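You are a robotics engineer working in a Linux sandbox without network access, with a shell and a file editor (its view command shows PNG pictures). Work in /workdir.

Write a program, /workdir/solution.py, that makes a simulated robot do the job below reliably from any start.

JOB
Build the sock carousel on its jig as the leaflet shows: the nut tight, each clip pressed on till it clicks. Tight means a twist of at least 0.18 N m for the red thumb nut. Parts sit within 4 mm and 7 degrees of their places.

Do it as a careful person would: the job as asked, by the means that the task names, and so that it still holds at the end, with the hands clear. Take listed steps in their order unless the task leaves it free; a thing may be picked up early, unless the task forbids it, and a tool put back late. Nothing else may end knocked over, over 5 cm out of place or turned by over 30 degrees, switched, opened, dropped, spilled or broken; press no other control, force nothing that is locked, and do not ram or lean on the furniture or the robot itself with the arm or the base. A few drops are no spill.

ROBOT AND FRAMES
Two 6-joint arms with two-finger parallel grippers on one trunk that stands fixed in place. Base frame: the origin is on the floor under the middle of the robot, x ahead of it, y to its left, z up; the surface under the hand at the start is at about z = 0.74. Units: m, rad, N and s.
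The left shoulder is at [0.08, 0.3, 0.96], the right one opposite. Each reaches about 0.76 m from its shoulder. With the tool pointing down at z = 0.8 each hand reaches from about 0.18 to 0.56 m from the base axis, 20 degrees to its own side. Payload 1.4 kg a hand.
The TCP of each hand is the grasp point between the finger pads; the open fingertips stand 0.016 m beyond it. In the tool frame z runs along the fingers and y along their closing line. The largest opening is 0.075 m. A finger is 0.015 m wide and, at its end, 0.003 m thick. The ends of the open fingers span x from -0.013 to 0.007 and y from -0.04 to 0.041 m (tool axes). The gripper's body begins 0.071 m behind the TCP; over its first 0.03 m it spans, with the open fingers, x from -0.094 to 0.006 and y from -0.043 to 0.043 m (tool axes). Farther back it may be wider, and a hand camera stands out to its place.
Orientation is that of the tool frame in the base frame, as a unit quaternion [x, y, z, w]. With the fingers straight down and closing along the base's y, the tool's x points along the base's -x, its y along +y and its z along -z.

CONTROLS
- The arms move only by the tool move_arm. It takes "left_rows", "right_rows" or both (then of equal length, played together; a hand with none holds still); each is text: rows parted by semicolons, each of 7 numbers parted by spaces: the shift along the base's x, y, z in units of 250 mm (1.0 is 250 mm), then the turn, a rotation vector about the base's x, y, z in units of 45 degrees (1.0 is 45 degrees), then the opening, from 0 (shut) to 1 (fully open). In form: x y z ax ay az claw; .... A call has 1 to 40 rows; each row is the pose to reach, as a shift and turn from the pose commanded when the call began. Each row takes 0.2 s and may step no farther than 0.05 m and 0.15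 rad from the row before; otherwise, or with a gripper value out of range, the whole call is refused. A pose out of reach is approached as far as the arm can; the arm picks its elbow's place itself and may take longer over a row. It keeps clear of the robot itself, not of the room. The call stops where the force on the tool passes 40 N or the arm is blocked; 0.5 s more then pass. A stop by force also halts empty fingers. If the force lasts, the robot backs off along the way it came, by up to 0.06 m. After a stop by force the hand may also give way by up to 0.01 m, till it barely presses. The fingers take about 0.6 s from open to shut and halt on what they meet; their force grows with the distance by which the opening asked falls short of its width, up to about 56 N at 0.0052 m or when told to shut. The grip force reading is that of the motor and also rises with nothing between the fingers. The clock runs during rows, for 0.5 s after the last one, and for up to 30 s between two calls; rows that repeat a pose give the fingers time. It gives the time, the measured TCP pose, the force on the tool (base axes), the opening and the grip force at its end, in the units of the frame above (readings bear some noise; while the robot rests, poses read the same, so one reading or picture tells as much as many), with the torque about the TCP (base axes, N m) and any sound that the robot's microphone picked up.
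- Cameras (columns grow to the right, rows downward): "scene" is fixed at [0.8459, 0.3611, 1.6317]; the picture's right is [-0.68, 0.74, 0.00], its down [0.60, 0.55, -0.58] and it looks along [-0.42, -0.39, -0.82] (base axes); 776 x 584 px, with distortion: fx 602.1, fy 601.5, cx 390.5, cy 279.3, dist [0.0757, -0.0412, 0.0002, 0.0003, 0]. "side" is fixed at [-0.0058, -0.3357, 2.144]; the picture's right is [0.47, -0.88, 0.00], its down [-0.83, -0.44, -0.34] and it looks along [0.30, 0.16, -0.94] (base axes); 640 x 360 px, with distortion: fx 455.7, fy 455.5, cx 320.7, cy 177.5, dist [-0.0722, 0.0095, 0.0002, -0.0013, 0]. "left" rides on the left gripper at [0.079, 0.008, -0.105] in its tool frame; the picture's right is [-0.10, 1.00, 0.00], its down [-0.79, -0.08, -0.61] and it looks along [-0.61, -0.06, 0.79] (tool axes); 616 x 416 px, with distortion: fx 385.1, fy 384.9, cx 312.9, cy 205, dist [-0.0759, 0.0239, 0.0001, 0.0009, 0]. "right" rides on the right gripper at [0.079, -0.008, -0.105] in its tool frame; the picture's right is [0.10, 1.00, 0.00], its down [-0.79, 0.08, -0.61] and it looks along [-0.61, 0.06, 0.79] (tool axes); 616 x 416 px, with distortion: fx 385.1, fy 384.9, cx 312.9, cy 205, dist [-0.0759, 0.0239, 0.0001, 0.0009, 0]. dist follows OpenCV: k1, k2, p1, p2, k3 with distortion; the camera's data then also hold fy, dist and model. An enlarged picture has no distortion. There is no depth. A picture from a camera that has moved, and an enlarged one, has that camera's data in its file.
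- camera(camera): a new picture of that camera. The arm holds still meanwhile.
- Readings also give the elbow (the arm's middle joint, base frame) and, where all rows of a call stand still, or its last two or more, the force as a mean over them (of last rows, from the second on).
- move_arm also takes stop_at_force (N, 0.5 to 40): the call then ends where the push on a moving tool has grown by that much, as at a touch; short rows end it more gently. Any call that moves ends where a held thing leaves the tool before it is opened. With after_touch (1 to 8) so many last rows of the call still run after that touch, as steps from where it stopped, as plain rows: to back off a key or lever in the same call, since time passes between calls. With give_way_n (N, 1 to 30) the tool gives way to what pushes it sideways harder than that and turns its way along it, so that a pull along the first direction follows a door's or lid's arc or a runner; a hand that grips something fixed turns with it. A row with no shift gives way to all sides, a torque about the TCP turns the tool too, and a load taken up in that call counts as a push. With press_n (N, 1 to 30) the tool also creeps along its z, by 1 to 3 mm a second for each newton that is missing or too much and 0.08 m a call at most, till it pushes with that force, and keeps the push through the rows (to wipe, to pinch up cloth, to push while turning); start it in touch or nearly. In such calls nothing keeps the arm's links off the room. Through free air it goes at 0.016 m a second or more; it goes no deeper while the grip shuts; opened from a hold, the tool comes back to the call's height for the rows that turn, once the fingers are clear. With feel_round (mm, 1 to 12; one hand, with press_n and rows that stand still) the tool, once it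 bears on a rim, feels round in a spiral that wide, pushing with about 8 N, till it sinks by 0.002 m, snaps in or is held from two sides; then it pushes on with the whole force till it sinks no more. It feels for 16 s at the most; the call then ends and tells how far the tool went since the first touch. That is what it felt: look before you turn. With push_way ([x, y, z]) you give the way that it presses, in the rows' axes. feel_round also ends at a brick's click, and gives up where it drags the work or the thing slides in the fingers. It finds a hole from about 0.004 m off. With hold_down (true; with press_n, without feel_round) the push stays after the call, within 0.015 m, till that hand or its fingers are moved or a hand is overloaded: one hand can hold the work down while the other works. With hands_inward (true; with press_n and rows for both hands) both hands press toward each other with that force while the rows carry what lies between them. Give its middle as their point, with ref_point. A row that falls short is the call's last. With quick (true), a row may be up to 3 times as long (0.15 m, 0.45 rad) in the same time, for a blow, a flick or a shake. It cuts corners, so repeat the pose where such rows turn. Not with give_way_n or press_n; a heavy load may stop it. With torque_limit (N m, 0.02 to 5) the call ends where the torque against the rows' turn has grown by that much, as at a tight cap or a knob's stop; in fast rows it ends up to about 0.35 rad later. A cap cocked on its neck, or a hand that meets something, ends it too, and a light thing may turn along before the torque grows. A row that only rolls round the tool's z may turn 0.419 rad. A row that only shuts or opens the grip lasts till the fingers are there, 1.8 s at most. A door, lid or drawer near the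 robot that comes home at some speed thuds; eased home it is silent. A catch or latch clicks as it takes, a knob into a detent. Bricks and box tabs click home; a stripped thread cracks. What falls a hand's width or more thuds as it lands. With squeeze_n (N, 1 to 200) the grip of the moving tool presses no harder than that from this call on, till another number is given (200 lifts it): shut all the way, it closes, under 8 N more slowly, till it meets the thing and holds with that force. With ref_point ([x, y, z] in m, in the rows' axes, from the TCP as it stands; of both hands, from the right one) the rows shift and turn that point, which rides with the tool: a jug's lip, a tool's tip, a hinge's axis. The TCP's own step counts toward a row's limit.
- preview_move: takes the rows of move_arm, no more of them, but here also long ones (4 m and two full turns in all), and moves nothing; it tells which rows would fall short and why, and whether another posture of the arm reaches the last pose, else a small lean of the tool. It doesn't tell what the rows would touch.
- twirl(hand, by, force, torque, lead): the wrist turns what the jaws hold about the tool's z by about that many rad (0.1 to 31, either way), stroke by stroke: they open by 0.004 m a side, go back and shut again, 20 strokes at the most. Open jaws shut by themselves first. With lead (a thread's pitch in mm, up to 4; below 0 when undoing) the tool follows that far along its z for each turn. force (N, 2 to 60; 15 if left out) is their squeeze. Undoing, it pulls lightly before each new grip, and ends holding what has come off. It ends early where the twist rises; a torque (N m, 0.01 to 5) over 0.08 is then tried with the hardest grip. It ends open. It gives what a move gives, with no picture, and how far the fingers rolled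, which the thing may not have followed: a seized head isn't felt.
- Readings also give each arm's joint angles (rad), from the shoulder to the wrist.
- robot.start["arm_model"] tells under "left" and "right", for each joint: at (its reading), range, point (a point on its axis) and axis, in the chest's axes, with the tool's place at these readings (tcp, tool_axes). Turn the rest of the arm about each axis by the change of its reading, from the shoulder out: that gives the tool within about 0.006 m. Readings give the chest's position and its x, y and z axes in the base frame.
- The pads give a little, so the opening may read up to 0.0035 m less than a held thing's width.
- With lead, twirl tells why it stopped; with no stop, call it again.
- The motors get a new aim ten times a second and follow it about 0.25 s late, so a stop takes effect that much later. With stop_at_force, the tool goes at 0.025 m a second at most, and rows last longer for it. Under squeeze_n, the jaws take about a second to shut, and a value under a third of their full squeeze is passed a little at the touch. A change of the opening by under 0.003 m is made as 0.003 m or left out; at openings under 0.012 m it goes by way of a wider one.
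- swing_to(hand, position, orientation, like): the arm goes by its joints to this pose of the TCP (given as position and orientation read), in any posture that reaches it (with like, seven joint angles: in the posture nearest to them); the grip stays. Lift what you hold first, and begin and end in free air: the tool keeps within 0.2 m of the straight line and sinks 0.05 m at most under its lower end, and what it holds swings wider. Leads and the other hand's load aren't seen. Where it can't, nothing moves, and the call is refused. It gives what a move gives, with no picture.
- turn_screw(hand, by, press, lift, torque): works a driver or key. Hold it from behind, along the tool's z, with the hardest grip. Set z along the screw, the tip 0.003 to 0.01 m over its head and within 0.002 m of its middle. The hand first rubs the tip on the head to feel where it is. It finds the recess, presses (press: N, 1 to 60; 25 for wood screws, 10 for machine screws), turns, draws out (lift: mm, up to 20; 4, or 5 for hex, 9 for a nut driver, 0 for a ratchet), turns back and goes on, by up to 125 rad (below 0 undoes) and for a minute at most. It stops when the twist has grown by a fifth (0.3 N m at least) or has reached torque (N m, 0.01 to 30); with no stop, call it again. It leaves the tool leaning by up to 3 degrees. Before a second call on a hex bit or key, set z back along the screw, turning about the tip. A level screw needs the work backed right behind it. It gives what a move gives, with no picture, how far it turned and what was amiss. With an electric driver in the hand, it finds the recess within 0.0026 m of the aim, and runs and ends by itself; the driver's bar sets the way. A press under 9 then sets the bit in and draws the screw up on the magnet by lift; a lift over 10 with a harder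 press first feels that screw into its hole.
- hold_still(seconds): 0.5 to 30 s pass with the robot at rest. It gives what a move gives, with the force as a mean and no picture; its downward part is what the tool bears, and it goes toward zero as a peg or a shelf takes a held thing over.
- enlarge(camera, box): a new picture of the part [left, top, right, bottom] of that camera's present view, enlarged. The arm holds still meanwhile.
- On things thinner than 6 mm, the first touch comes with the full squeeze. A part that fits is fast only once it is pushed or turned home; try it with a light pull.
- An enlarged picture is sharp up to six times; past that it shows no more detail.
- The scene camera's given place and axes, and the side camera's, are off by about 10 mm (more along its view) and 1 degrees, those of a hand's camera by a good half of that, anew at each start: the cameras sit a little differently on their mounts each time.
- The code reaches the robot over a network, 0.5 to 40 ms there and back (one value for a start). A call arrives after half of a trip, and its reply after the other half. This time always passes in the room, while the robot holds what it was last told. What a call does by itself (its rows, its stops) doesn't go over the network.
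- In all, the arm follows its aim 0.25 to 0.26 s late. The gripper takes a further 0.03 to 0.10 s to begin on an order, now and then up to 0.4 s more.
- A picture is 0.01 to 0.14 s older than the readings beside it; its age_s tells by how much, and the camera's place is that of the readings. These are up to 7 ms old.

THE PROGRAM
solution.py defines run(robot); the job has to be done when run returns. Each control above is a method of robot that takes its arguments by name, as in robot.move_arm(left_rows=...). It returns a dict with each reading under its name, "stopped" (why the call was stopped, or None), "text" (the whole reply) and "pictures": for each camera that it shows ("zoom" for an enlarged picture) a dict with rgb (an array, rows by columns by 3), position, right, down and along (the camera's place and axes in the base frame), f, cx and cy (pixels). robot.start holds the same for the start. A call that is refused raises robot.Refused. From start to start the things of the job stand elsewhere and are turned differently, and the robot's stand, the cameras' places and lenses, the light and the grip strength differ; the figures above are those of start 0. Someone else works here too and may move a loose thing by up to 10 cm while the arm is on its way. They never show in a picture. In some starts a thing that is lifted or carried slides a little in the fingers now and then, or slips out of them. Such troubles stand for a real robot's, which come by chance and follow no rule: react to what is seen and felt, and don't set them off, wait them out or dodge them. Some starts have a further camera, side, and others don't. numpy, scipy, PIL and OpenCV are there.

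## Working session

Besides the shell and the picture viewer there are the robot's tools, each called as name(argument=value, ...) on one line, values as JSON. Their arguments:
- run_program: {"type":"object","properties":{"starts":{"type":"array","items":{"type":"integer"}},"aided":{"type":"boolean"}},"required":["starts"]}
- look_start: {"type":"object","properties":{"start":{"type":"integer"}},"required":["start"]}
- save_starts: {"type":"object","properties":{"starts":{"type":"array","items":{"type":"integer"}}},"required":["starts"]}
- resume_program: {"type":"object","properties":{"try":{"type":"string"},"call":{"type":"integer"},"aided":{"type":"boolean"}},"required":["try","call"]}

Start 0 reads:
time: 0.0
left_position: [0.3031, 0.3002, 1.0218]
left_orientation: [0.003, 1.0, 0.002, -0.008]
left_wrist_force: [0.4, 0.3, -0.6]
left_torque: [-0.01, 0.02, -0.01]
left_grip_width: 0.075
left_gripper_force: 0.0
left_joint angles: [0.002, 0.082, 0.0, 1.578, 1.499, 1.574, -0.003]
left_elbow: [0.102, 0.3001, 1.223]
right_position: [0.3025, -0.2528, 1.0218]
right_orientation: [0.0, 1.0, 0.002, -0.001]
right_wrist_force: [-0.3, 0.6, -0.1]
right_torque: [-0.02, -0.01, -0.01]
right_grip_width: 0.075
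right_gripper_force: 0.0
right_joint angles: [0.161, 0.082, 0.0, 1.573, 1.487, 1.566, 0.161]
right_elbow: [0.1011, -0.2931, 1.2231]
chest position: [-0.0001, 0.0, 0.9599]
chest axes: [[1.0, -0.0002, 0.0], [0.0002, 1.0, 0.0], [0.0, 0.0, 1.0]]
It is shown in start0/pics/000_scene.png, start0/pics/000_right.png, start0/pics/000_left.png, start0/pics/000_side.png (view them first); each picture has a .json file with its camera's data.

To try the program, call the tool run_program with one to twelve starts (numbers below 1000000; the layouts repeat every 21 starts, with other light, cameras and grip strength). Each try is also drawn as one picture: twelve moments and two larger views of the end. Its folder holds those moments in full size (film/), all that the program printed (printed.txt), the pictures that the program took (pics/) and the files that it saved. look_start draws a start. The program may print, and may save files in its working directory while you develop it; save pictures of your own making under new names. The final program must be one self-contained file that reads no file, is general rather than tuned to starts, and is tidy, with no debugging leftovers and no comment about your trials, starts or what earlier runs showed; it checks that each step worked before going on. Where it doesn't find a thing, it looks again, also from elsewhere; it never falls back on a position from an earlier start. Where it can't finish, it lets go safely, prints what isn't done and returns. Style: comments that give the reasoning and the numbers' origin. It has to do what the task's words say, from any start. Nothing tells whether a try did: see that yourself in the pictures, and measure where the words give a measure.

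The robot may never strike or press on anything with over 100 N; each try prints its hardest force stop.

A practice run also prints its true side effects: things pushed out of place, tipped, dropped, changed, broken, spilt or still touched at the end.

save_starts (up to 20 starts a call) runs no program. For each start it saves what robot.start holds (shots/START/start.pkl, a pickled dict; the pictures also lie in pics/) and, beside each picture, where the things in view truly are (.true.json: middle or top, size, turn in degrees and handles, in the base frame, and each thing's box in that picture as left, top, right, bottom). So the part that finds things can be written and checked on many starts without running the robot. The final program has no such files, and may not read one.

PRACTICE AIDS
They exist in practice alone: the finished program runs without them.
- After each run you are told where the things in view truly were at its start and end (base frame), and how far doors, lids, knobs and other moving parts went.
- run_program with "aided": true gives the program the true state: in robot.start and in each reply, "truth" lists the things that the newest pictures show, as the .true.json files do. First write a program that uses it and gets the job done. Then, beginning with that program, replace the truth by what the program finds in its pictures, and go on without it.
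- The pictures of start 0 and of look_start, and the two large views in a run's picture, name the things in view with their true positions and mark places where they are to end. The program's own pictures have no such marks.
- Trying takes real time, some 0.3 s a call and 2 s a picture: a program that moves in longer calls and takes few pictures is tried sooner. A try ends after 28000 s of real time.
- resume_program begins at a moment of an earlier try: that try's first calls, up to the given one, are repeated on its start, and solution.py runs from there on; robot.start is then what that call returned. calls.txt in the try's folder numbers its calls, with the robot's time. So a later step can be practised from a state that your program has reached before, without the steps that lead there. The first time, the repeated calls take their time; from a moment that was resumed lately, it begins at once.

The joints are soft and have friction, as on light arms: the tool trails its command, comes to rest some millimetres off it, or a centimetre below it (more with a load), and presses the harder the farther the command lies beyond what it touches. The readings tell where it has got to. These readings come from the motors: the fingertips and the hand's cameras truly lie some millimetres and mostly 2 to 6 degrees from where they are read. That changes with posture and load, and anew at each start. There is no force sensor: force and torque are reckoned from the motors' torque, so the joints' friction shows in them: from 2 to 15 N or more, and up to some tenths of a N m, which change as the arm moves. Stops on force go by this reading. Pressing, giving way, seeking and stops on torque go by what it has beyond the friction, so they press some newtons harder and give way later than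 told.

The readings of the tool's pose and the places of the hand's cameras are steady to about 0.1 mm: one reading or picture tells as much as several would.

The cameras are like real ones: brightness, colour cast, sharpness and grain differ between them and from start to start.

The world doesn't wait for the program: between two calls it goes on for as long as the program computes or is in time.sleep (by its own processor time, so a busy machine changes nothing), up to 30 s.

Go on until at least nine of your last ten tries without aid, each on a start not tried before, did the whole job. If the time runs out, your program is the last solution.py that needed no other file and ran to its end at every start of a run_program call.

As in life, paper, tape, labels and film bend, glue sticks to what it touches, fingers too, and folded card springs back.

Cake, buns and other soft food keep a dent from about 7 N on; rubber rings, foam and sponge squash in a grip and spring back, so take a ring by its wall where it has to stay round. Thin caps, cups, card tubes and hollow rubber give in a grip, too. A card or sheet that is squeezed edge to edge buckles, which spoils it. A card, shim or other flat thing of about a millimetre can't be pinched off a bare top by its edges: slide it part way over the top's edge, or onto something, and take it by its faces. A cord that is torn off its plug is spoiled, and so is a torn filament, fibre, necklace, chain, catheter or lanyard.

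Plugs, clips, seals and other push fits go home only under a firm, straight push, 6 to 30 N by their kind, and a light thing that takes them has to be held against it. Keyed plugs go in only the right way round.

```bash
cd /workdir; ls -laR . | head -60; cat start0/pics/*.json; nproc; free -g; python3 -V; pip list 2>/dev/null
```

```text
.:
total 16
drwxr-xr-x  4 agent agent 4096 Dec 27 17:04 .
drwxr-xr-x 22 root  root  4096 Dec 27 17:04 ..
drwxr-xr-x  2 agent agent 4096 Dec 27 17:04 pics
drwxr-xr-x  3 agent agent 4096 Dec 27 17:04 start0

./pics:
total 8
drwxr-xr-x 2 agent agent 4096 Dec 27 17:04 .
drwxr-xr-x 4 agent agent 4096 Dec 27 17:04 ..

./start0:
total 12
drwxr-xr-x 3 agent agent 4096 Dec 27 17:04 .
drwxr-xr-x 4 agent agent 4096 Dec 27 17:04 ..
drwxr-xr-x 2 agent agent 4096 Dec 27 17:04 pics

./start0/pics:
total 1728
drwxr-xr-x 2 agent agent   4096 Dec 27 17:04 .
drwxr-xr-x 3 agent agent   4096 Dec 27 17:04 ..
-rw-r--r-- 1 agent agent    275 Jan  1  1970 000_left.json
-rw-r--r-- 1 agent agent 339000 Jan  1  1970 000_left.png
-rw-r--r-- 1 agent agent    276 Jan  1  1970 000_right.json
-rw-r--r-- 1 agent agent 400055 Jan  1  1970 000_right.png
-rw-r--r-- 1 agent agent    275 Jan  1  1970 000_scene.json
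-rw-r--r-- 1 agent agent 660334 Jan  1  1970 000_scene.png
-rw-r--r-- 1 agent agent    277 Jan  1  1970 000_side.json
-rw-r--r-- 1 agent agent 337968 Jan  1  1970 000_side.png
{"position": [0.2264, 0.3075, 1.1285], "right": [0.1033, 0.9947, 0.0035], "down": [0.797, -0.0849, 0.5979], "along": [0.595, -0.0589, -0.8016], "f": 385.1, "cx": 312.9, "cy": 205.0, "fy": 384.9, "dist": [-0.0759, 0.0239, 0.0001, 0.0009, 0], "model": "radial", "age_s": 0.029}{"position": [0.2234, -0.2615, 1.1265], "right": [-0.097, 0.9952, 0.0061], "down": [0.7891, 0.0732, 0.6099], "along": [0.6066, 0.0639, -0.7924], "f": 385.1, "cx": 312.9, "cy": 205.0, "fy": 384.9, "dist": [-0.0759, 0.0239, 0.0001, 0.0009, 0], "model": "radial", "age_s": 0.033}{"position": [0.8459, 0.3611, 1.6317], "right": [-0.6764, 0.7365, 0.0], "down": [0.6022, 0.5531, -0.5757], "along": [-0.424, -0.3894, -0.8176], "f": 602.1, "cx": 390.5, "cy": 279.3, "fy": 601.5, "dist": [0.0757, -0.0412, 0.0002, 0.0003, 0], "model": "radial", "age_s": 0.082}{"position": [-0.0058, -0.3357, 2.144], "right": [0.4703, -0.8825, 0.0], "down": [-0.8305, -0.4426, -0.3383], "along": [0.2986, 0.1591, -0.941], "f": 455.7, "cx": 320.7, "cy": 177.5, "fy": 455.5, "dist": [-0.0722, 0.0095, 0.0002, -0.0013, 0], "model": "radial", "age_s": 0.058}2
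               total        used        free      shared  buff/cache   available
Mem:               3           0           3           0           0           3
Swap:              0           0           0
Python 3.13.15
```

View /workdir/start0/pics/000_scene.png

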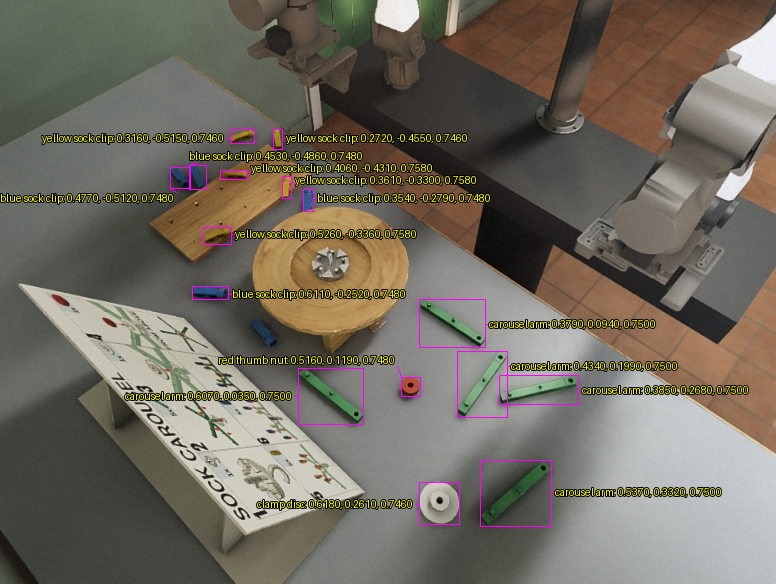

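View /workdir/start0/pics/000_right.png

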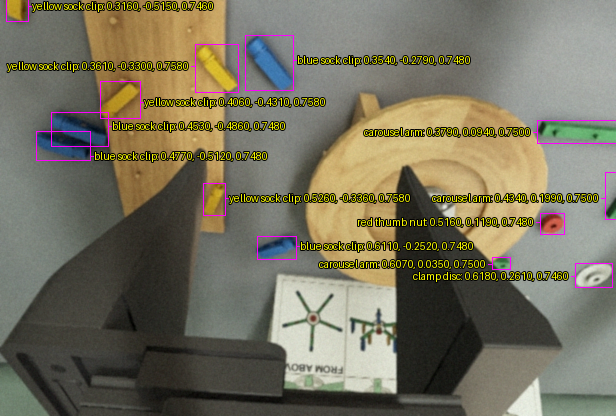

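View /workdir/start0/pics/000_left.png

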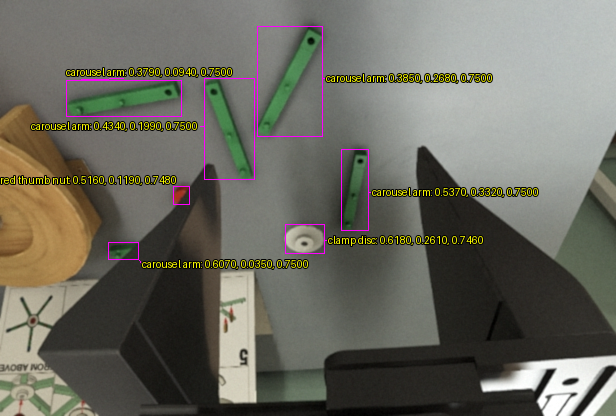

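View /workdir/start0/pics/000_side.png

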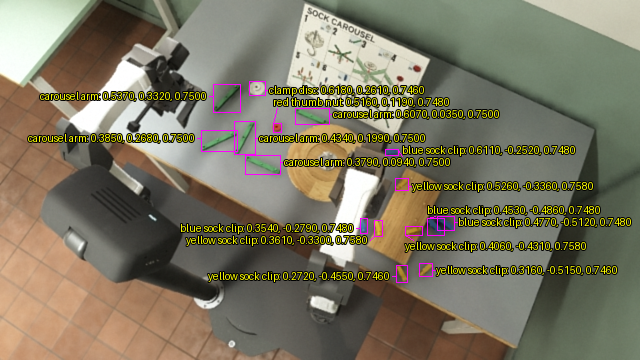

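save_starts(starts=[0,1,2,3,4,5,6,7,8,9,10,11,12,13,14,15,16,17,18,19])

```text
shots/0: start.pkl, pics/000_scene.true.json, pics/000_right.true.json, pics/000_left.true.json, pics/000_side.true.json
shots/1: start.pkl, pics/000_scene.true.json, pics/000_right.true.json, pics/000_left.true.json, pics/000_side.true.json
shots/2: start.pkl, pics/000_scene.true.json, pics/000_right.true.json, pics/000_left.true.json, pics/000_side.true.json
shots/3: start.pkl, pics/000_scene.true.json, pics/000_right.true.json, pics/000_left.true.json, pics/000_side.true.json
shots/4: start.pkl, pics/000_scene.true.json, pics/000_right.true.json, pics/000_left.true.json, pics/000_side.true.json
shots/5: start.pkl, pics/000_scene.true.json, pics/000_right.true.json, pics/000_left.true.json, pics/000_side.true.json
shots/6: start.pkl, pics/000_scene.true.json, pics/000_right.true.json, pics/000_left.true.json, pics/000_side.true.json
shots/7: start.pkl, pics/000_scene.true.json, pics/000_right.true.json, pics/000_left.true.json, pics/000_side.true.json
shots/8: start.pkl, pics/000_scene.true.json, pics/000_right.true.json, pics/000_left.true.json, pics/000_side.true.json
shots/9: start.pkl, pics/000_scene.true.json, pics/000_right.true.json, pics/000_left.true.json, pics/000_side.true.json
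shots/10: start.pkl, pics/000_scene.true.json, pics/000_right.true.json, pics/000_left.true.json, pics/000_side.true.json
shots/11: start.pkl, pics/000_scene.true.json, pics/000_right.true.json, pics/000_left.true.json, pics/000_side.true.json
shots/12: start.pkl, pics/000_scene.true.json, pics/000_right.true.json, pics/000_left.true.json, pics/000_side.true.json
shots/13: start.pkl, pics/000_scene.true.json, pics/000_right.true.json, pics/000_left.true.json, pics/000_side.true.json
shots/14: start.pkl, pics/000_scene.true.json, pics/000_right.true.json, pics/000_left.true.json, pics/000_side.true.json
shots/15: start.pkl, pics/000_scene.true.json, pics/000_right.true.json, pics/000_left.true.json, pics/000_side.true.json
shots/16: start.pkl, pics/000_scene.true.json, pics/000_right.true.json, pics/000_left.true.json, pics/000_side.true.json
shots/17: start.pkl, pics/000_scene.true.json, pics/000_right.true.json, pics/000_left.true.json, pics/000_side.true.json
shots/18: start.pkl, pics/000_scene.true.json, pics/000_right.true.json, pics/000_left.true.json, pics/000_side.true.json
shots/19: start.pkl, pics/000_scene.true.json, pics/000_right.true.json, pics/000_left.true.json, pics/000_side.true.json
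```

```bash
cd /workdir; cat > solution.py <<'EOF'
import numpy as np
from PIL import Image
def run(robot):
    print({k:v for k,v in robot.start.items() if k not in('pictures',)})
    def z(cam,box,name):
        r=robot.enlarge(camera=cam,box=box)
        p=r['pictures']['zoom']
        print(name,{k:v for k,v in p.items() if k!='rgb'},p['rgb'].shape)
        Image.fromarray(p['rgb']).save(name+'.png')
    z('side',[290,0,440,110],'leaf_side')
    z('side',[300,10,370,70],'leaf_side1')
    z('side',[350,25,430,100],'leaf_side2')
    z('scene',[10,280,370,540],'leaf_scene')
    z('scene',[240,195,420,355],'jig')
    z('scene',[300,235,364,290],'hub')
    z('scene',[140,120,320,270],'board')
    z('scene',[380,280,590,430],'arms')
    z('scene',[410,450,560,540],'disc')
EOF
```

```text
(no output)
```

run_program(starts=[0], aided=true)

```text
start 0: the program ran to its end; ended at 2 s after 9 calls; force stops 0; side effects: none; picture: runs/002_start0/film.png
truly, at the start (base frame, m): carousel arm middle [0.434, 0.199, 0.75], turned 5.0 degrees; carousel arm middle [0.537, 0.332, 0.75], turned -11.0 degrees; carousel arm middle [0.607, 0.035, 0.75], turned -87.0 degrees; carousel arm middle [0.379, 0.094, 0.75], turned -87.0 degrees; carousel arm middle [0.385, 0.268, 0.75], turned -34.0 degrees; clamp disc middle [0.618, 0.261, 0.746], turned 115.0 degrees; red thumb nut middle [0.516, 0.119, 0.748], turned 167.0 degrees; yellow sock clip middle [0.361, -0.33, 0.758], turned 73.0 degrees; yellow sock clip middle [0.316, -0.515, 0.746], turned -21.0 degrees; yellow sock clip middle [0.406, -0.431, 0.758], turned 133.0 degrees; yellow sock clip middle [0.272, -0.455, 0.746], turned 54.0 degrees; yellow sock clip middle [0.526, -0.336, 0.758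], turned -19.0 degrees; blue sock clip middle [0.477, -0.512, 0.748], turned -100.0 degrees; blue sock clip middle [0.453, -0.486, 0.748], turned 69.0 degrees; blue sock clip middle [0.354, -0.279, 0.748], turned 44.0 degrees; blue sock clip middle [0.611, -0.252, 0.748], turned -55.0 degrees
truly, at the end (base frame, m): carousel arm middle [0.434, 0.199, 0.75], turned 5.0 degrees; carousel arm middle [0.537, 0.332, 0.75], turned -11.0 degrees; carousel arm middle [0.607, 0.035, 0.75], turned -87.0 degrees; carousel arm middle [0.379, 0.094, 0.75], turned -87.0 degrees; carousel arm middle [0.385, 0.268, 0.75], turned -34.0 degrees; clamp disc middle [0.618, 0.261, 0.746], turned 115.0 degrees; red thumb nut middle [0.516, 0.119, 0.748], turned 167.0 degrees; yellow sock clip middle [0.361, -0.33, 0.758], turned 73.0 degrees; yellow sock clip middle [0.316, -0.515, 0.746], turned -21.0 degrees; yellow sock clip middle [0.406, -0.431, 0.758], turned 133.0 degrees; yellow sock clip middle [0.272, -0.455, 0.746], turned 54.0 degrees; yellow sock clip middle [0.526, -0.336, 0.758], turned -19.0 degrees; blue sock clip middle [0.477, -0.512, 0.748], turned -100.0 degrees; blue sock clip middle [0.453, -0.486, 0.748], turned 69.0 degrees; blue sock clip middle [0.354, -0.279, 0.748], turned 44.0 degrees; blue sock clip middle [0.611, -0.252, 0.748], turned -55.0 degrees
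slides': [False, False, False, False, False, False, False], 'tcp': [0.3026, -0.2527, 0.062], 'tool_axes': [[-1.0, -0.0003, 0.0023], [-0.0003, 1.0, 0.0042], [-0.0023, 0.0042, -1.0]]}}}
leaf_side {'position': array([-0.0058, -0.3357,  2.144 ]), 'right': array([ 0.4703, -0.8825,  0.    ]), 'down': array([-0.8305, -0.4426, -0.3383]), 'along': array([ 0.2986,  0.1591, -0.941 ]), 'f': 1446.0, 'cx': 176.3, 'cy': 573.1, 'age_s': 0.052} (358, 640, 3)
leaf_side1 {'position': array([-0.0058, -0.3357,  2.144 ]), 'right': array([ 0.4703, -0.8825,  0.    ]), 'down': array([-0.8305, -0.4426, -0.3383]), 'along': array([ 0.2986,  0.1591, -0.941 ]), 'f': 2655.7, 'cx': 235.0, 'cy': 987.5, 'age_s': 0.059} (358, 640, 3)
leaf_side2 {'position': array([-0.0058, -0.3357,  2.144 ]), 'right': array([ 0.4703, -0.8825,  0.    ]), 'down': array([-0.8305, -0.4426, -0.3383]), 'along': array([ 0.2986,  0.1591, -0.941 ]), 'f': 2124.6, 'cx': -6.9, 'cy': 720.7, 'age_s': 0.076} (358, 640, 3)
leaf_scene {'position': array([0.8459, 0.3611, 1.6317]), 'right': array([-0.6764,  0.7365,  0.    ]), 'down': array([ 0.6022,  0.5531, -0.5757]), 'along': array([-0.424 , -0.3894, -0.8176]), 'f': 1327.7, 'cx': 820.6, 'cy': 6.9, 'age_s': 0.041} (584, 776, 3)
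jig {'position': array([0.8459, 0.3611, 1.6317]), 'right': array([-0.6764,  0.7365,  0.    ]), 'down': array([ 0.6022,  0.5531, -0.5757]), 'along': array([-0.424 , -0.3894, -0.8176]), 'f': 2196.4, 'cx': 607.4, 'cy': 307.4, 'age_s': 0.075} (584, 776, 3)
hub {'position': array([0.8459, 0.3611, 1.6317]), 'right': array([-0.6764,  0.7365,  0.    ]), 'down': array([ 0.6022,  0.5531, -0.5757]), 'along': array([-0.424 , -0.3894, -0.8176]), 'f': 6387.7, 'cx': 1007.5, 'cy': 470.3, 'age_s': 0.073} (584, 776, 3)
board {'position': array([0.8459, 0.3611, 1.6317]), 'right': array([-0.6764,  0.7365,  0.    ]), 'down': array([ 0.6022,  0.5531, -0.5757]), 'along': array([-0.424 , -0.3894, -0.8176]), 'f': 2353.3, 'cx': 1009.2, 'cy': 619.7, 'age_s': 0.081} (584, 776, 3)
arms {'position': array([0.8459, 0.3611, 1.6317]), 'right': array([-0.6764,  0.7365,  0.    ]), 'down': array([ 0.6022,  0.5531, -0.5757]), 'along': array([-0.424 , -0.3894, -0.8176]), 'f': 2241.3, 'cx': 39.0, 'cy': 11.0, 'age_s': 0.089} (584, 776, 3)
disc {'position': array([0.8459, 0.3611, 1.6317]), 'right': array([-0.6764,  0.7365,  0.    ]), 'down': array([ 0.6022,  0.5531, -0.5757]), 'along': array([-0.424 , -0.3894, -0.8176]), 'f': 3148.4, 'cx': -100.5, 'cy': -823.9, 'age_s': 0.076} (584, 776, 3)
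```

```bash
cd /workdir; ls -R runs | head -60; cat runs/002_start0/printed.txt | head -c 6000; echo; cat shots/0/pics/000_scene.true.json
```

```text
runs:
002_start0

runs/002_start0:
arms.png
board.png
calls.txt
disc.png
film
film.png
hub.png
jig.png
leaf_scene.png
leaf_side.png
leaf_side1.png
leaf_side2.png
pics
printed.txt
solution.py

runs/002_start0/film:
00_0s.png
01_0s.png
02_0s.png
03_0s.png
04_0s.png
05_0s.png
06_2s.png
07_2s.png
08_2s.png
09_2s.png
10_2s.png
11_2s.png

runs/002_start0/pics:
000_left.json
000_left.png
000_right.json
000_right.png
000_scene.json
000_scene.png
000_side.json
000_side.png
001_zoom.json
001_zoom.png
002_zoom.json
002_zoom.png
003_zoom.json
003_zoom.png
004_zoom.json
004_zoom.png
005_zoom.json
005_zoom.png
006_zoom.json
006_zoom.png
007_zoom.json
007_zoom.png
008_zoom.json
008_zoom.png
009_zoom.json
{'stopped': None, 'text': 'time: 0.0\nleft_position: [0.3031, 0.3002, 1.0218]\nleft_orientation: [0.003, 1.0, 0.002, -0.008]\nleft_wrist_force: [0.4, 0.3, -0.6]\nleft_torque: [-0.01, 0.02, -0.01]\nleft_grip_width: 0.075\nleft_gripper_force: 0.0\nleft_joint angles: [0.002, 0.082, 0.0, 1.578, 1.499, 1.574, -0.003]\nleft_elbow: [0.102, 0.3001, 1.223]\nright_position: [0.3025, -0.2528, 1.0218]\nright_orientation: [0.0, 1.0, 0.002, -0.001]\nright_wrist_force: [-0.3, 0.6, -0.1]\nright_torque: [-0.02, -0.01, -0.01]\nright_grip_width: 0.075\nright_gripper_force: 0.0\nright_joint angles: [0.161, 0.082, 0.0, 1.573, 1.487, 1.566, 0.161]\nright_elbow: [0.1011, -0.2931, 1.2231]\nchest position: [-0.0001, 0.0, 0.9599]\nchest axes: [[1.0, -0.0002, 0.0], [0.0002, 1.0, 0.0], [0.0, 0.0, 1.0]]', 'time': 0.0, 'left_position': [0.3031, 0.3002, 1.0218], 'left_orientation': [0.003, 1.0, 0.002, -0.008], 'left_wrist_force': [0.4, 0.3, -0.6], 'left_torque': [-0.01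, 0.02, -0.01], 'left_grip_width': 0.075, 'left_gripper_force': 0.0, 'left_joint angles': [0.002, 0.082, 0.0, 1.578, 1.499, 1.574, -0.003], 'left_elbow': [0.102, 0.3001, 1.223], 'right_position': [0.3025, -0.2528, 1.0218], 'right_orientation': [0.0, 1.0, 0.002, -0.001], 'right_wrist_force': [-0.3, 0.6, -0.1], 'right_torque': [-0.02, -0.01, -0.01], 'right_grip_width': 0.075, 'right_gripper_force': 0.0, 'right_joint angles': [0.161, 0.082, 0.0, 1.573, 1.487, 1.566, 0.161], 'right_elbow': [0.1011, -0.2931, 1.2231], 'chest position': [-0.0001, 0.0, 0.9599], 'chest axes': [[1.0, -0.0002, 0.0], [0.0002, 1.0, 0.0], [0.0, 0.0, 1.0]], 'truth': [{'name': 'carousel arm', 'centre': [0.434, 0.199, 0.75], 'size': [0.124, 0.014, 0.02], 'yaw': 5.0, 'tilt': 0, 'foot_top_z': [0.74, 0.76]}, {'name': 'carousel arm', 'centre': [0.537, 0.332, 0.75], 'size': [0.124, 0.014, 0.02], 'yaw': -11.0, 'tilt': 0, 'foot_top_z': [0.74, 0.76]}, {'name': 'carousel arm', 'centre': [0.607, 0.035, 0.75], 'size': [0.124, 0.014, 0.02], 'yaw': -87.0, 'tilt': 0, 'foot_top_z': [0.74, 0.76]}, {'name': 'carousel arm', 'centre': [0.379, 0.094, 0.75], 'size': [0.124, 0.014, 0.02], 'yaw': -87.0, 'tilt': 0, 'foot_top_z': [0.74, 0.76]}, {'name': 'carousel arm', 'centre': [0.385, 0.268, 0.75], 'size': [0.124, 0.014, 0.02], 'yaw': -34.0, 'tilt': 0, 'foot_top_z': [0.74, 0.76]}, {'name': 'clamp disc', 'centre': [0.618, 0.261, 0.746], 'size': [0.056, 0.053, 0.012], 'yaw': 115.0, 'tilt': 0, 'foot_top_z': [0.74, 0.752]}, {'name': 'red thumb nut', 'centre': [0.516, 0.119, 0.748], 'size': [0.028, 0.028, 0.016], 'yaw': 167.0, 'tilt': 0, 'foot_top_z': [0.74, 0.756]}, {'name': 'yellow sock clip', 'centre': [0.361, -0.33, 0.758], 'size': [0.014, 0.014, 0.047], 'yaw': 73.0, 'tilt': 93, 'foot_top_z': [0.75, 0.766]}, {'name': 'yellow sock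 clip', 'centre': [0.316, -0.515, 0.746], 'size': [0.014, 0.014, 0.047], 'yaw': -21.0, 'tilt': 93, 'foot_top_z': [0.738, 0.754]}, {'name': 'yellow sock clip', 'centre': [0.406, -0.431, 0.758], 'size': [0.014, 0.014, 0.047], 'yaw': 133.0, 'tilt': 93, 'foot_top_z': [0.75, 0.766]}, {'name': 'yellow sock clip', 'centre': [0.272, -0.455, 0.746], 'size': [0.014, 0.014, 0.047], 'yaw': 54.0, 'tilt': 93, 'foot_top_z': [0.738, 0.754]}, {'name': 'yellow sock clip', 'centre': [0.526, -0.336, 0.758], 'size': [0.014, 0.014, 0.047], 'yaw': -19.0, 'tilt': 93, 'foot_top_z': [0.75, 0.766]}, {'name': 'blue sock clip', 'centre': [0.477, -0.512, 0.748], 'size': [0.017, 0.017, 0.056], 'yaw': -100.0, 'tilt': 93, 'foot_top_z': [0.738, 0.758]}, {'name': 'blue sock clip', 'centre': [0.453, -0.486, 0.748], 'size': [0.017, 0.017, 0.056], 'yaw': 69.0, 'tilt': 93, 'foot_top_z': [0.738, 0.758]}, {'name': 'blue sock clip', 'centre': [0.354, -0.279, 0.748], 'size': [0.017, 0.017, 0.056], 'yaw': 44.0, 'tilt': 93, 'foot_top_z': [0.738, 0.758]}, {'name': 'blue sock clip', 'centre': [0.611, -0.252, 0.748], 'size': [0.017, 0.017, 0.056], 'yaw': -55.0, 'tilt': 93, 'foot_top_z': [0.738, 0.758]}], 'arm_model': {'left': {'at': [0.00209, 0.08168, 0.0, 1.57725, 1.49871, 1.57446, -0.00314], 'range': [[-2.58309, 3.01942], [-1.53589, 2.05949], [0.0, 0.0], [0.03491, 3.05433], [-1.53589, 1.53589], [0.03491, 3.10669], [-2.05949, 2.05949]], 'point': [[0.06, 0.3, -0.0409], [0.08, 0.2999, 0.0], [0.08, 0.2999, 0.0], [0.1015, 0.2999, 0.2631], [0.3509, 0.2994, 0.3013], [0.3892, 0.2993, 0.2267], [0.3491, 0.2995, 0.1921]], 'axis': [[0.0, 0.0, -1.0], [0.002, 1.0, 0.0], [0.0, 0.0, 0.0], [0.002, 1.0, 0.0], [0.002, 1.0, 0.0], [0.9999, -0.002, -0.0159], [0.0159, -0.0037, 0.9999]], 'slides': [False, False, False, False, False, False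, False], 'tcp': [0.303, 0.3002, 0.0618], 'tool_axes': [[-0.9999, 0.0052, 0.016], [0.0052, 1.0, 0.0036], [-0.0159, 0.0037, -0.9999]]}, 'right': {'at': [0.16092, 0.08221, 0.0, 1.57324, 1.48772, 1.56626, 0.16074], 'range': [[-2.58309, 3.01942], [-1.53589, 2.05949], [0.0, 0.0], [0.03491, 3.05433], [-1.53589, 1.53589], [0.03491, 3.10669], [-2.05949, 2.05949]], 'point': [[0.06, -0.3, -0.0409], [0.0797, -0.2968, 0.0], [0.0797, -0.2968, 0.0], [0.1012, -0.2933, 0.2631], [0.3471, -0.2533, 0.3022], [0.386, -0.2471, 0.2281], [0.3469, -0.2532, 0.1929]], 'axis': [[0.0, 0.0, 1.0], [-0.1603, 0.9871, 0.0], [0.0, 0.0, 0.0], [-0.1603, 0.9871, 0.0], [-0.1603, 0.9871, 0.0], [-0.9871, -0.1603, 0.0016], [-0.0023, 0.0042, -1.0]], 'slides': [False, False, False, False, False, False, False], 'tcp': [0.3026, -0.2527, 0.062], 'tool_axes': [[-1.0, -0.0003, 0.0023], [-0.0003, 1.0, 0.0042], [-0.0023, 0.0042, -1.0]]}}}
leaf_side {'position': array([-0.0058, -0.3357,  2.144 ]), 'right': array([ 0.4703, -0.8825,  0.    ]), 'down': array([-0.8305, -0.4426, -0.3383]), 'along': array([ 0.2986,  0.1591, -0.941 ]), 'f': 1446.0, 'cx': 176.3, 'cy': 573.1, 'age_s': 0.052} (358, 640, 3)
leaf_side1 {'position': array([-0.0058, -0.3357,  2.144 ]), 'right': array([ 0.4703, -0.8825,  0.    ]), 'down': array([-0.8305, -0.4426, -0.3383]), 'along': array([ 0.2986,  0.1591, -0.941 ]), 'f': 2655.7, 'cx': 235.0, 'cy': 987.5, 'age_s': 0.059} (358, 640, 3)
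leaf_side2 {'posit
{"time_s": 0.0, "things": [{"name": "carousel arm", "centre": [0.434, 0.199, 0.75], "size": [0.124, 0.014, 0.02], "yaw": 5.0, "tilt": 0, "foot_top_z": [0.74, 0.76], "box": [457, 351, 507, 417]}, {"name": "carousel arm", "centre": [0.537, 0.332, 0.75], "size": [0.124, 0.014, 0.02], "yaw": -11.0, "tilt": 0, "foot_top_z": [0.74, 0.76], "box": [480, 460, 551, 526]}, {"name": "carousel arm", "centre": [0.607, 0.035, 0.75], "size": [0.124, 0.014, 0.02], "yaw": -87.0, "tilt": 0, "foot_top_z": [0.74, 0.76], "box": [298, 368, 363, 424]}, {"name": "carousel arm", "centre": [0.379, 0.094, 0.75], "size": [0.124, 0.014, 0.02], "yaw": -87.0, "tilt": 0, "foot_top_z": [0.74, 0.76], "box": [419, 299, 485, 347]}, {"name": "carousel arm", "centre": [0.385, 0.268, 0.75], "size": [0.124, 0.014, 0.02], "yaw": -34.0, "tilt": 0, "foot_top_z": [0.74, 0.76], "box": [499, 375, 578, 404]}, {"name": "clamp disc", "centre": [0.618, 0.261, 0.746], "size": [0.056, 0.053, 0.012], "yaw": 115.0, "tilt": 0, "foot_top_z": [0.74, 0.752], "box": [419, 482, 459, 524]}, {"name": "red thumb nut", "centre": [0.516, 0.119, 0.748], "size": [0.028, 0.028, 0.016], "yaw": 167.0, "tilt": 0, "foot_top_z": [0.74, 0.756], "box": [401, 377, 420, 396]}, {"name": "yellow sock clip", "centre": [0.361, -0.33, 0.758], "size": [0.014, 0.014, 0.047], "yaw": 73.0, "tilt": 93, "foot_top_z": [0.75, 0.766], "box": [282, 176, 291, 198]}, {"name": "yellow sock clip", "centre": [0.316, -0.515, 0.746], "size": [0.014, 0.014, 0.047], "yaw": -21.0, "tilt": 93, "foot_top_z": [0.738, 0.754], "box": [230, 129, 254, 143]}, {"name": "yellow sock clip", "centre": [0.406, -0.431, 0.758], "size": [0.014, 0.014, 0.047], "yaw": 133.0, "tilt": 93, "foot_top_z": [0.75, 0.766], "box": [220, 170, 247, 179]}, {"name": "yellow sock clip",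 "centre": [0.272, -0.455, 0.746], "size": [0.014, 0.014, 0.047], "yaw": 54.0, "tilt": 93, "foot_top_z": [0.738, 0.754], "box": [273, 129, 282, 149]}, {"name": "yellow sock clip", "centre": [0.526, -0.336, 0.758], "size": [0.014, 0.014, 0.047], "yaw": -19.0, "tilt": 93, "foot_top_z": [0.75, 0.766], "box": [203, 227, 231, 244]}, {"name": "blue sock clip", "centre": [0.477, -0.512, 0.748], "size": [0.017, 0.017, 0.056], "yaw": -100.0, "tilt": 93, "foot_top_z": [0.738, 0.758], "box": [170, 167, 190, 188]}, {"name": "blue sock clip", "centre": [0.453, -0.486, 0.748], "size": [0.017, 0.017, 0.056], "yaw": 69.0, "tilt": 93, "foot_top_z": [0.738, 0.758], "box": [189, 165, 206, 189]}, {"name": "blue sock clip", "centre": [0.354, -0.279, 0.748], "size": [0.017, 0.017, 0.056], "yaw": 44.0, "tilt": 93, "foot_top_z": [0.738, 0.758], "box": [303, 189, 313, 211]}, {"name": "blue sock clip", "centre": [0.611, -0.252, 0.748], "size": [0.017, 0.017, 0.056], "yaw": -55.0, "tilt": 93, "foot_top_z": [0.738, 0.758], "box": [192, 286, 228, 299]}]}
```

View /workdir/runs/002_start0/leaf_scene.png

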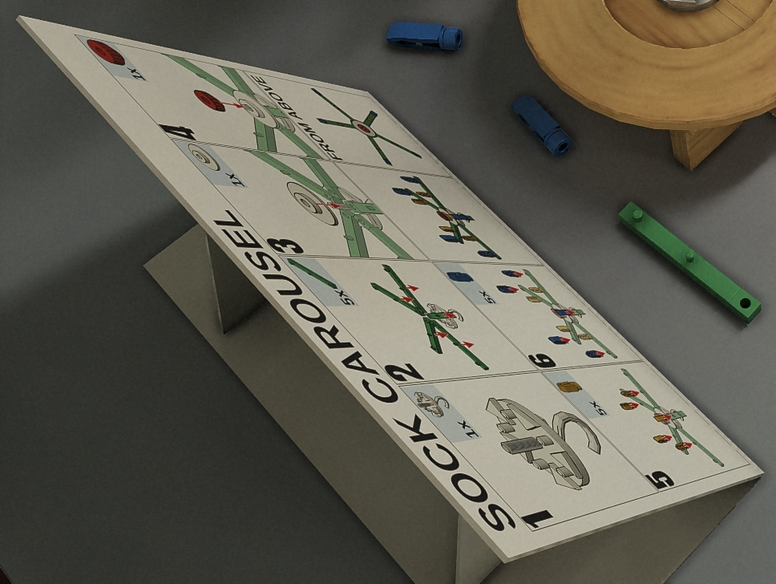

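View /workdir/runs/002_start0/leaf_side.png

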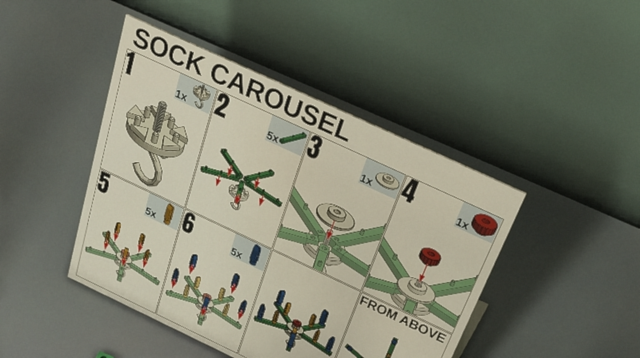

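View /workdir/runs/002_start0/jig.png

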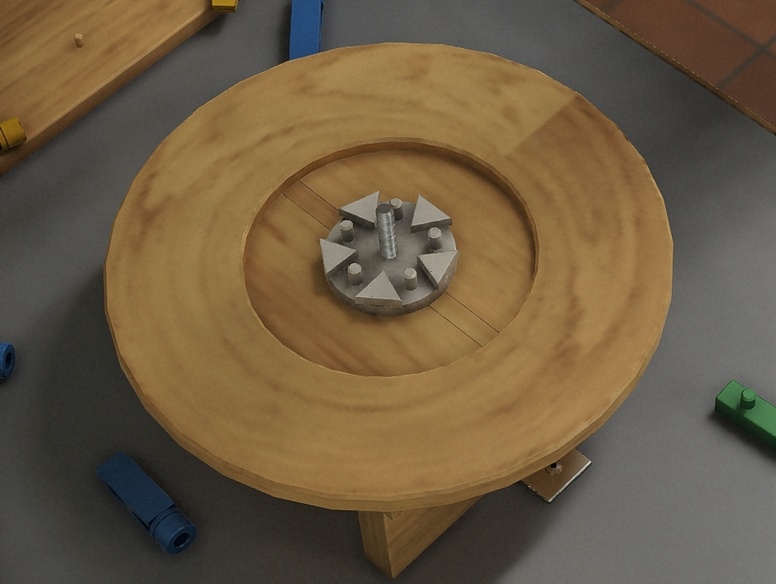

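View /workdir/runs/002_start0/hub.png

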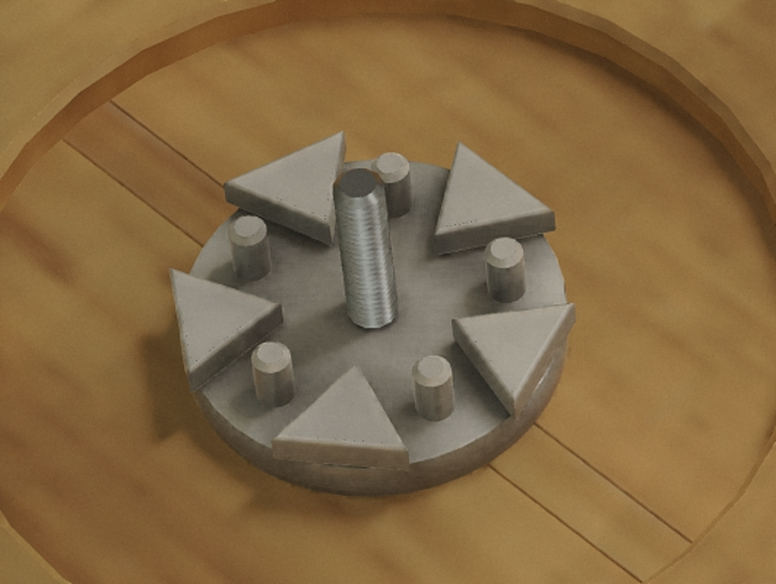

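View /workdir/runs/002_start0/board.png

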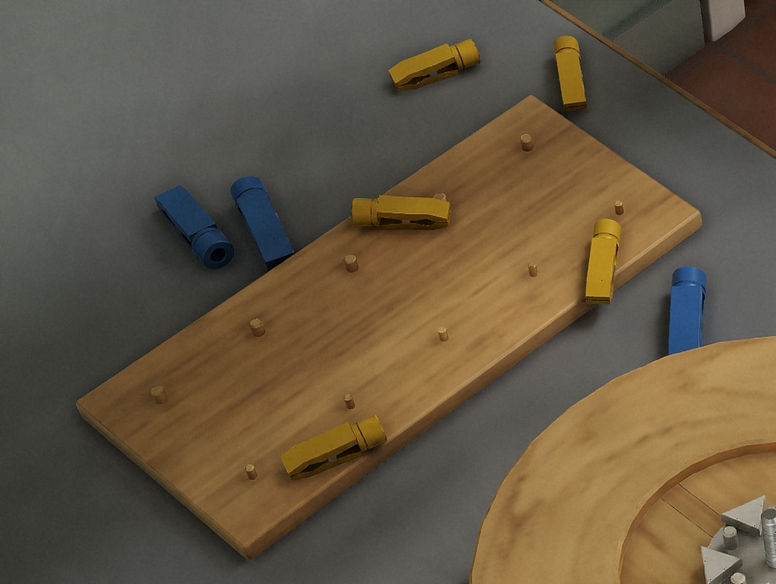

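View /workdir/runs/002_start0/arms.png

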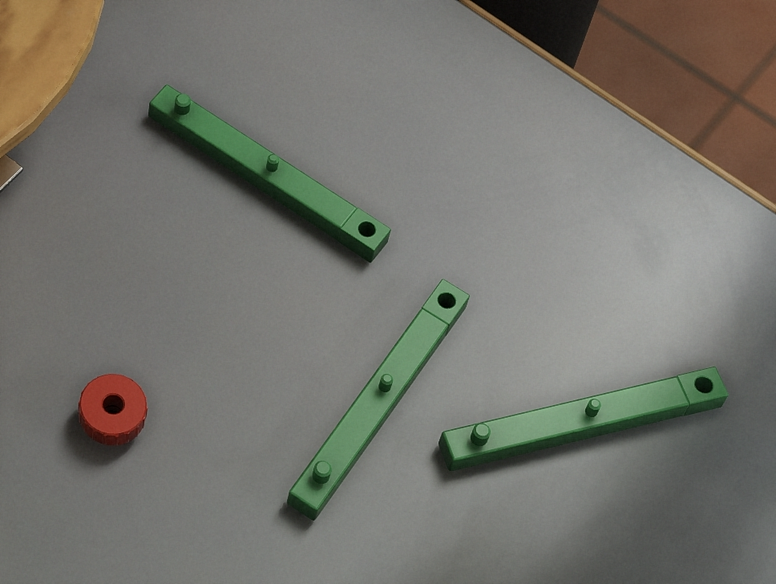

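View /workdir/runs/002_start0/disc.png

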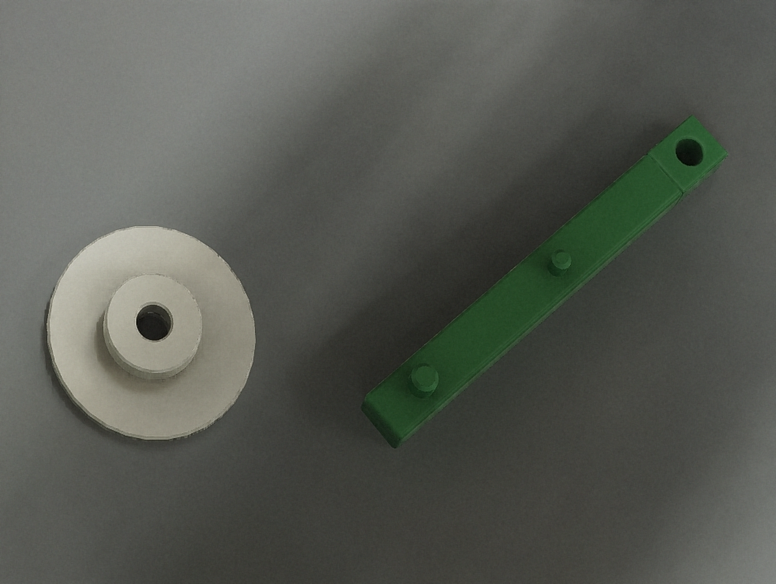

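View /workdir/runs/002_start0/film.png

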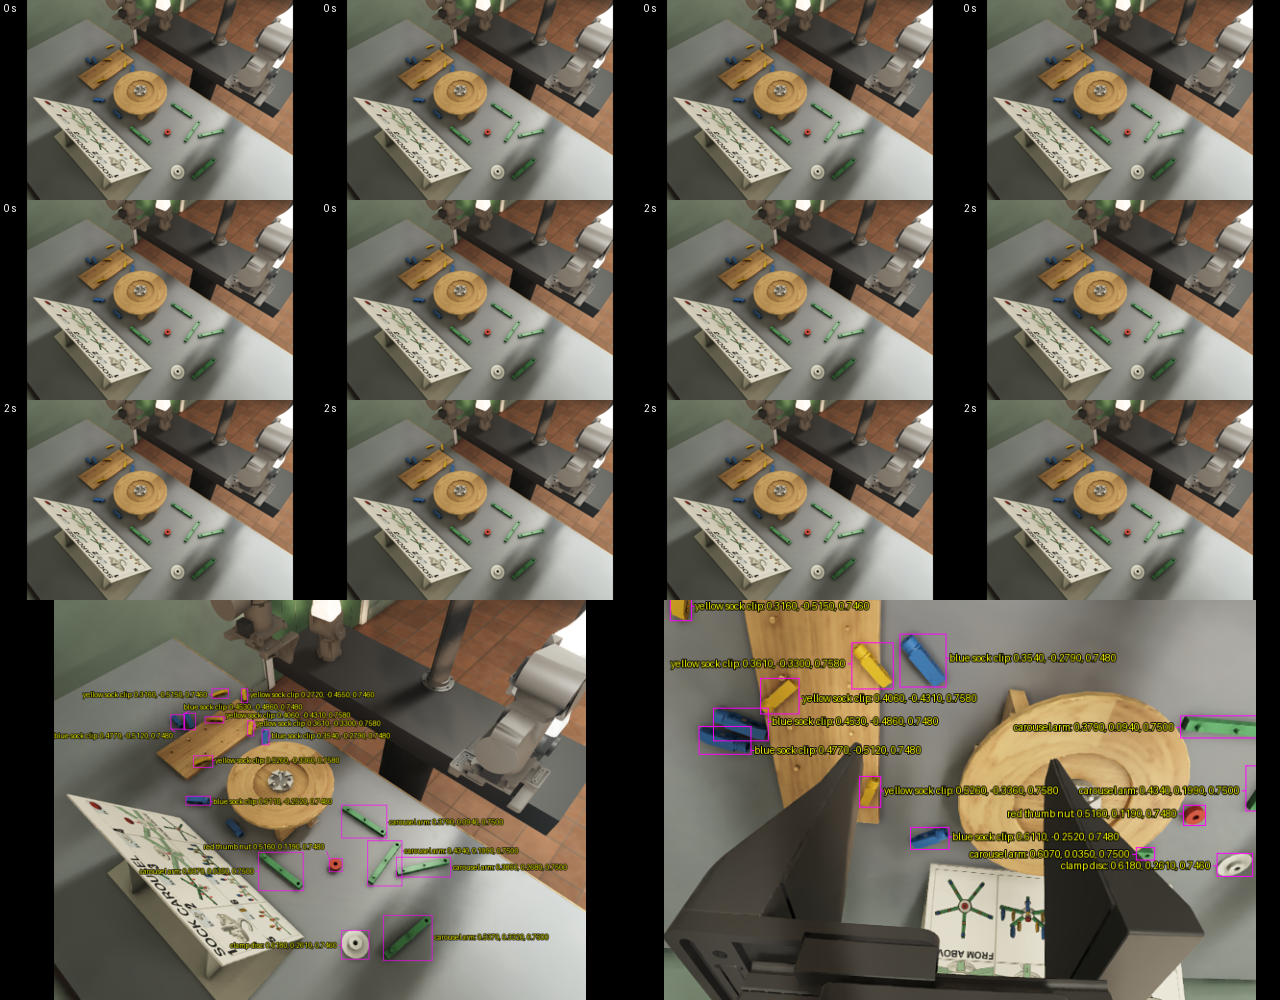

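```bash
cd /workdir; cat > montage.py <<'EOF'
import sys
from PIL import Image, ImageDraw
def montage(files,out,cols,w=None,labels=None):
    ims=[Image.open(f).convert('RGB') for f in files]
    if w is None: w=ims[0].width
    ims=[im.resize((w,int(im.height*w/im.width)),Image.LANCZOS) for im in ims]
    h=max(i.height for i in ims)
    rows=(len(ims)+cols-1)//cols
    M=Image.new('RGB',(cols*w,rows*h))
    for k,im in enumerate(ims):
        d=ImageDraw.Draw(im); d.text((3,3),labels[k] if labels else files[k][-28:],fill=(255,255,0))
        M.paste(im,((k%cols)*w,(k//cols)*h))
    M.save(out)
if __name__=='__main__':
    montage(sys.argv[4:],sys.argv[1],int(sys.argv[2]),int(sys.argv[3]))
EOF
mkdir -p v; python3 - <<'EOF'
import pickle,json,numpy as np
from PIL import Image
for s in range(20):
    d=pickle.load(open(f'shots/{s}/start.pkl','rb'))
    p=d['pictures']
    Image.fromarray(p['scene']['rgb']).save(f'v/sc{s}.png')
    print(s,list(p),d['left_position'],d['right_position'],d['chest position'],np.round(p['scene']['position'],2),np.round(p['scene']['along'],2),p['scene']['rgb'].shape,p['scene']['f'],p['left']['rgb'].shape,p['left']['f'])
EOF
python3 montage.py v/m1.png 3 640 v/sc{1,2,3,4,5,6,7,8,9}.png;python3 montage.py v/m2.png 3 640 v/sc{10,11,12,13,14,15,16,17,18}.png
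```

```text
0 ['scene', 'right', 'left', 'side'] [0.3031, 0.3002, 1.0218] [0.3025, -0.2528, 1.0218] [-0.0001, 0.0, 0.9599] [0.85 0.36 1.63] [-0.42 -0.39 -0.82] (584, 776, 3) 602.1 (416, 616, 3) 385.1
1 ['scene', 'right', 'left', 'side'] [0.2363, 0.3143, 1.0215] [0.3968, -0.3002, 0.8822] [0.0001, -0.0001, 0.9599] [-0.46  0.78  1.47] [ 0.7  -0.38 -0.61] (584, 776, 3) 645.1 (416, 616, 3) 385.1
2 ['scene', 'right', 'left', 'side'] [0.2893, 0.1654, 1.0222] [0.2648, -0.0689, 1.0213] [-0.0, -0.0, 0.96] [0.81 0.43 1.69] [-0.45 -0.32 -0.83] (584, 776, 3) 606.2 (416, 616, 3) 385.1
3 ['scene', 'right', 'left', 'side'] [0.3152, 0.2372, 1.0225] [0.397, -0.3, 0.8829] [-0.0, 0.0003, 0.9601] [ 0.9  -0.51  1.53] [-0.53  0.45 -0.72] (584, 776, 3) 624.0 (416, 616, 3) 385.1
4 ['scene', 'right', 'left', 'side'] [0.2994, 0.3653, 1.023] [0.3983, -0.3027, 0.8821] [-0.0001, 0.0001, 0.96] [-0.11 -0.29  1.63] [ 0.52  0.47 -0.72] (584, 776, 3) 795.0 (416, 616, 3) 385.1
5 ['scene', 'right', 'left', 'side'] [0.2495, 0.1093, 1.0223] [0.2569, -0.094, 1.0217] [-0.0001, 0.0002, 0.9601] [0.29 1.29 1.6 ] [ 0.1  -0.81 -0.57] (584, 776, 3) 794.5 (416, 616, 3) 385.1
6 ['scene', 'right', 'left', 'side'] [0.2662, 0.0659, 1.0222] [0.2959, -0.1592, 1.0242] [-0.0002, 0.0002, 0.96] [ 0.9  -0.71  1.91] [-0.36  0.47 -0.8 ] (584, 776, 3) 803.4 (416, 616, 3) 385.1
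7 ['scene', 'right', 'left', 'side'] [0.3064, 0.2998, 1.0224] [0.2171, -0.5089, 1.0219] [0.0, -0.0001, 0.9599] [ 0.81 -0.71  1.58] [-0.38  0.54 -0.75] (584, 776, 3) 547.9 (416, 616, 3) 385.1
8 ['scene', 'right', 'left', 'side'] [0.3027, 0.3001, 1.0227] [0.3188, -0.2325, 1.0218] [-0.0001, -0.0, 0.96] [ 0.05 -0.92  1.44] [ 0.29  0.73 -0.62] (584, 776, 3) 752.7 (416, 616, 3) 385.1
9 ['scene', 'right', 'left', 'side'] [0.3193, 0.234, 1.0218] [0.2594, -0.0871, 1.0213] [0.0001, -0.0, 0.96] [ 0.2  -0.74  1.57] [ 0.15  0.69 -0.71] (584, 776, 3) 601.2 (416, 616, 3) 385.1
10 ['scene', 'right', 'left', 'side'] [0.257, 0.0935, 1.0222] [0.2573, -0.4664, 1.0187] [-0.0, 0.0001, 0.96] [ 0.8  -0.73  2.01] [-0.35  0.45 -0.82] (584, 776, 3) 803.4 (416, 616, 3) 385.1
11 ['scene', 'right', 'left', 'side'] [0.2971, 0.1521, 1.0222] [0.2753, -0.4459, 1.0224] [0.0001, -0.0001, 0.9599] [0.23 0.87 1.49] [ 0.25 -0.67 -0.7 ] (584, 776, 3) 578.8 (416, 616, 3) 385.1
12 ['scene', 'right', 'left', 'side'] [0.2603, 0.084, 1.0224] [0.2957, -0.1601, 1.024] [0.0, -0.0, 0.9597] [ 0.79 -0.46  1.67] [-0.47  0.33 -0.82] (584, 776, 3) 575.2 (416, 616, 3) 385.1
13 ['scene', 'right', 'left', 'side'] [0.3069, 0.3003, 1.022] [0.2721, -0.3218, 1.0218] [0.0, -0.0002, 0.96] [-0.31 -0.59  1.97] [ 0.43  0.38 -0.82] (584, 776, 3) 803.4 (416, 616, 3) 385.1
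14 ['scene', 'right', 'left', 'side'] [0.2517, 0.1072, 1.022] [0.2918, -0.1616, 1.022] [-0.0, 0.0001, 0.96] [0.69 1.07 1.72] [-0.2  -0.73 -0.66] (584, 776, 3) 791.6 (416, 616, 3) 385.1
15 ['scene', 'right', 'left', 'side'] [0.3197, 0.2345, 1.022] [0.282, -0.4329, 1.017] [0.0001, -0.0001, 0.96] [ 0.72 -0.73  1.46] [-0.3   0.72 -0.63] (584, 776, 3) 638.9 (416, 616, 3) 385.1
16 ['scene', 'right', 'left', 'side'] [0.3068, 0.2988, 1.0221] [0.282, -0.2763, 1.022] [0.0, -0.0, 0.9599] [ 0.06 -0.89  1.44] [ 0.33  0.69 -0.65] (584, 776, 3) 611.0 (416, 616, 3) 385.1
17 ['scene', 'right', 'left', 'side'] [0.2707, 0.4491, 1.0205] [0.2498, -0.4727, 1.0197] [-0.0001, 0.0, 0.9597] [ 0.63 -0.77  1.47] [-0.18  0.71 -0.68] (584, 776, 3) 596.3 (416, 616, 3) 385.1
18 ['scene', 'right', 'left', 'side'] [0.2591, 0.0886, 1.0222] [0.2799, -0.1812, 1.0214] [0.0002, 0.0001, 0.9601] [ 0.13 -0.85  1.41] [ 0.2   0.75 -0.63] (584, 776, 3) 617.2 (416, 616, 3) 385.1
19 ['scene', 'right', 'left', 'side'] [0.2843, 0.1762, 1.0219] [0.2735, -0.4485, 1.0204] [-0.0001, -0.0001, 0.96] [0.94 0.64 1.52] [-0.54 -0.49 -0.68] (584, 776, 3) 592.9 (416, 616, 3) 385.1
```

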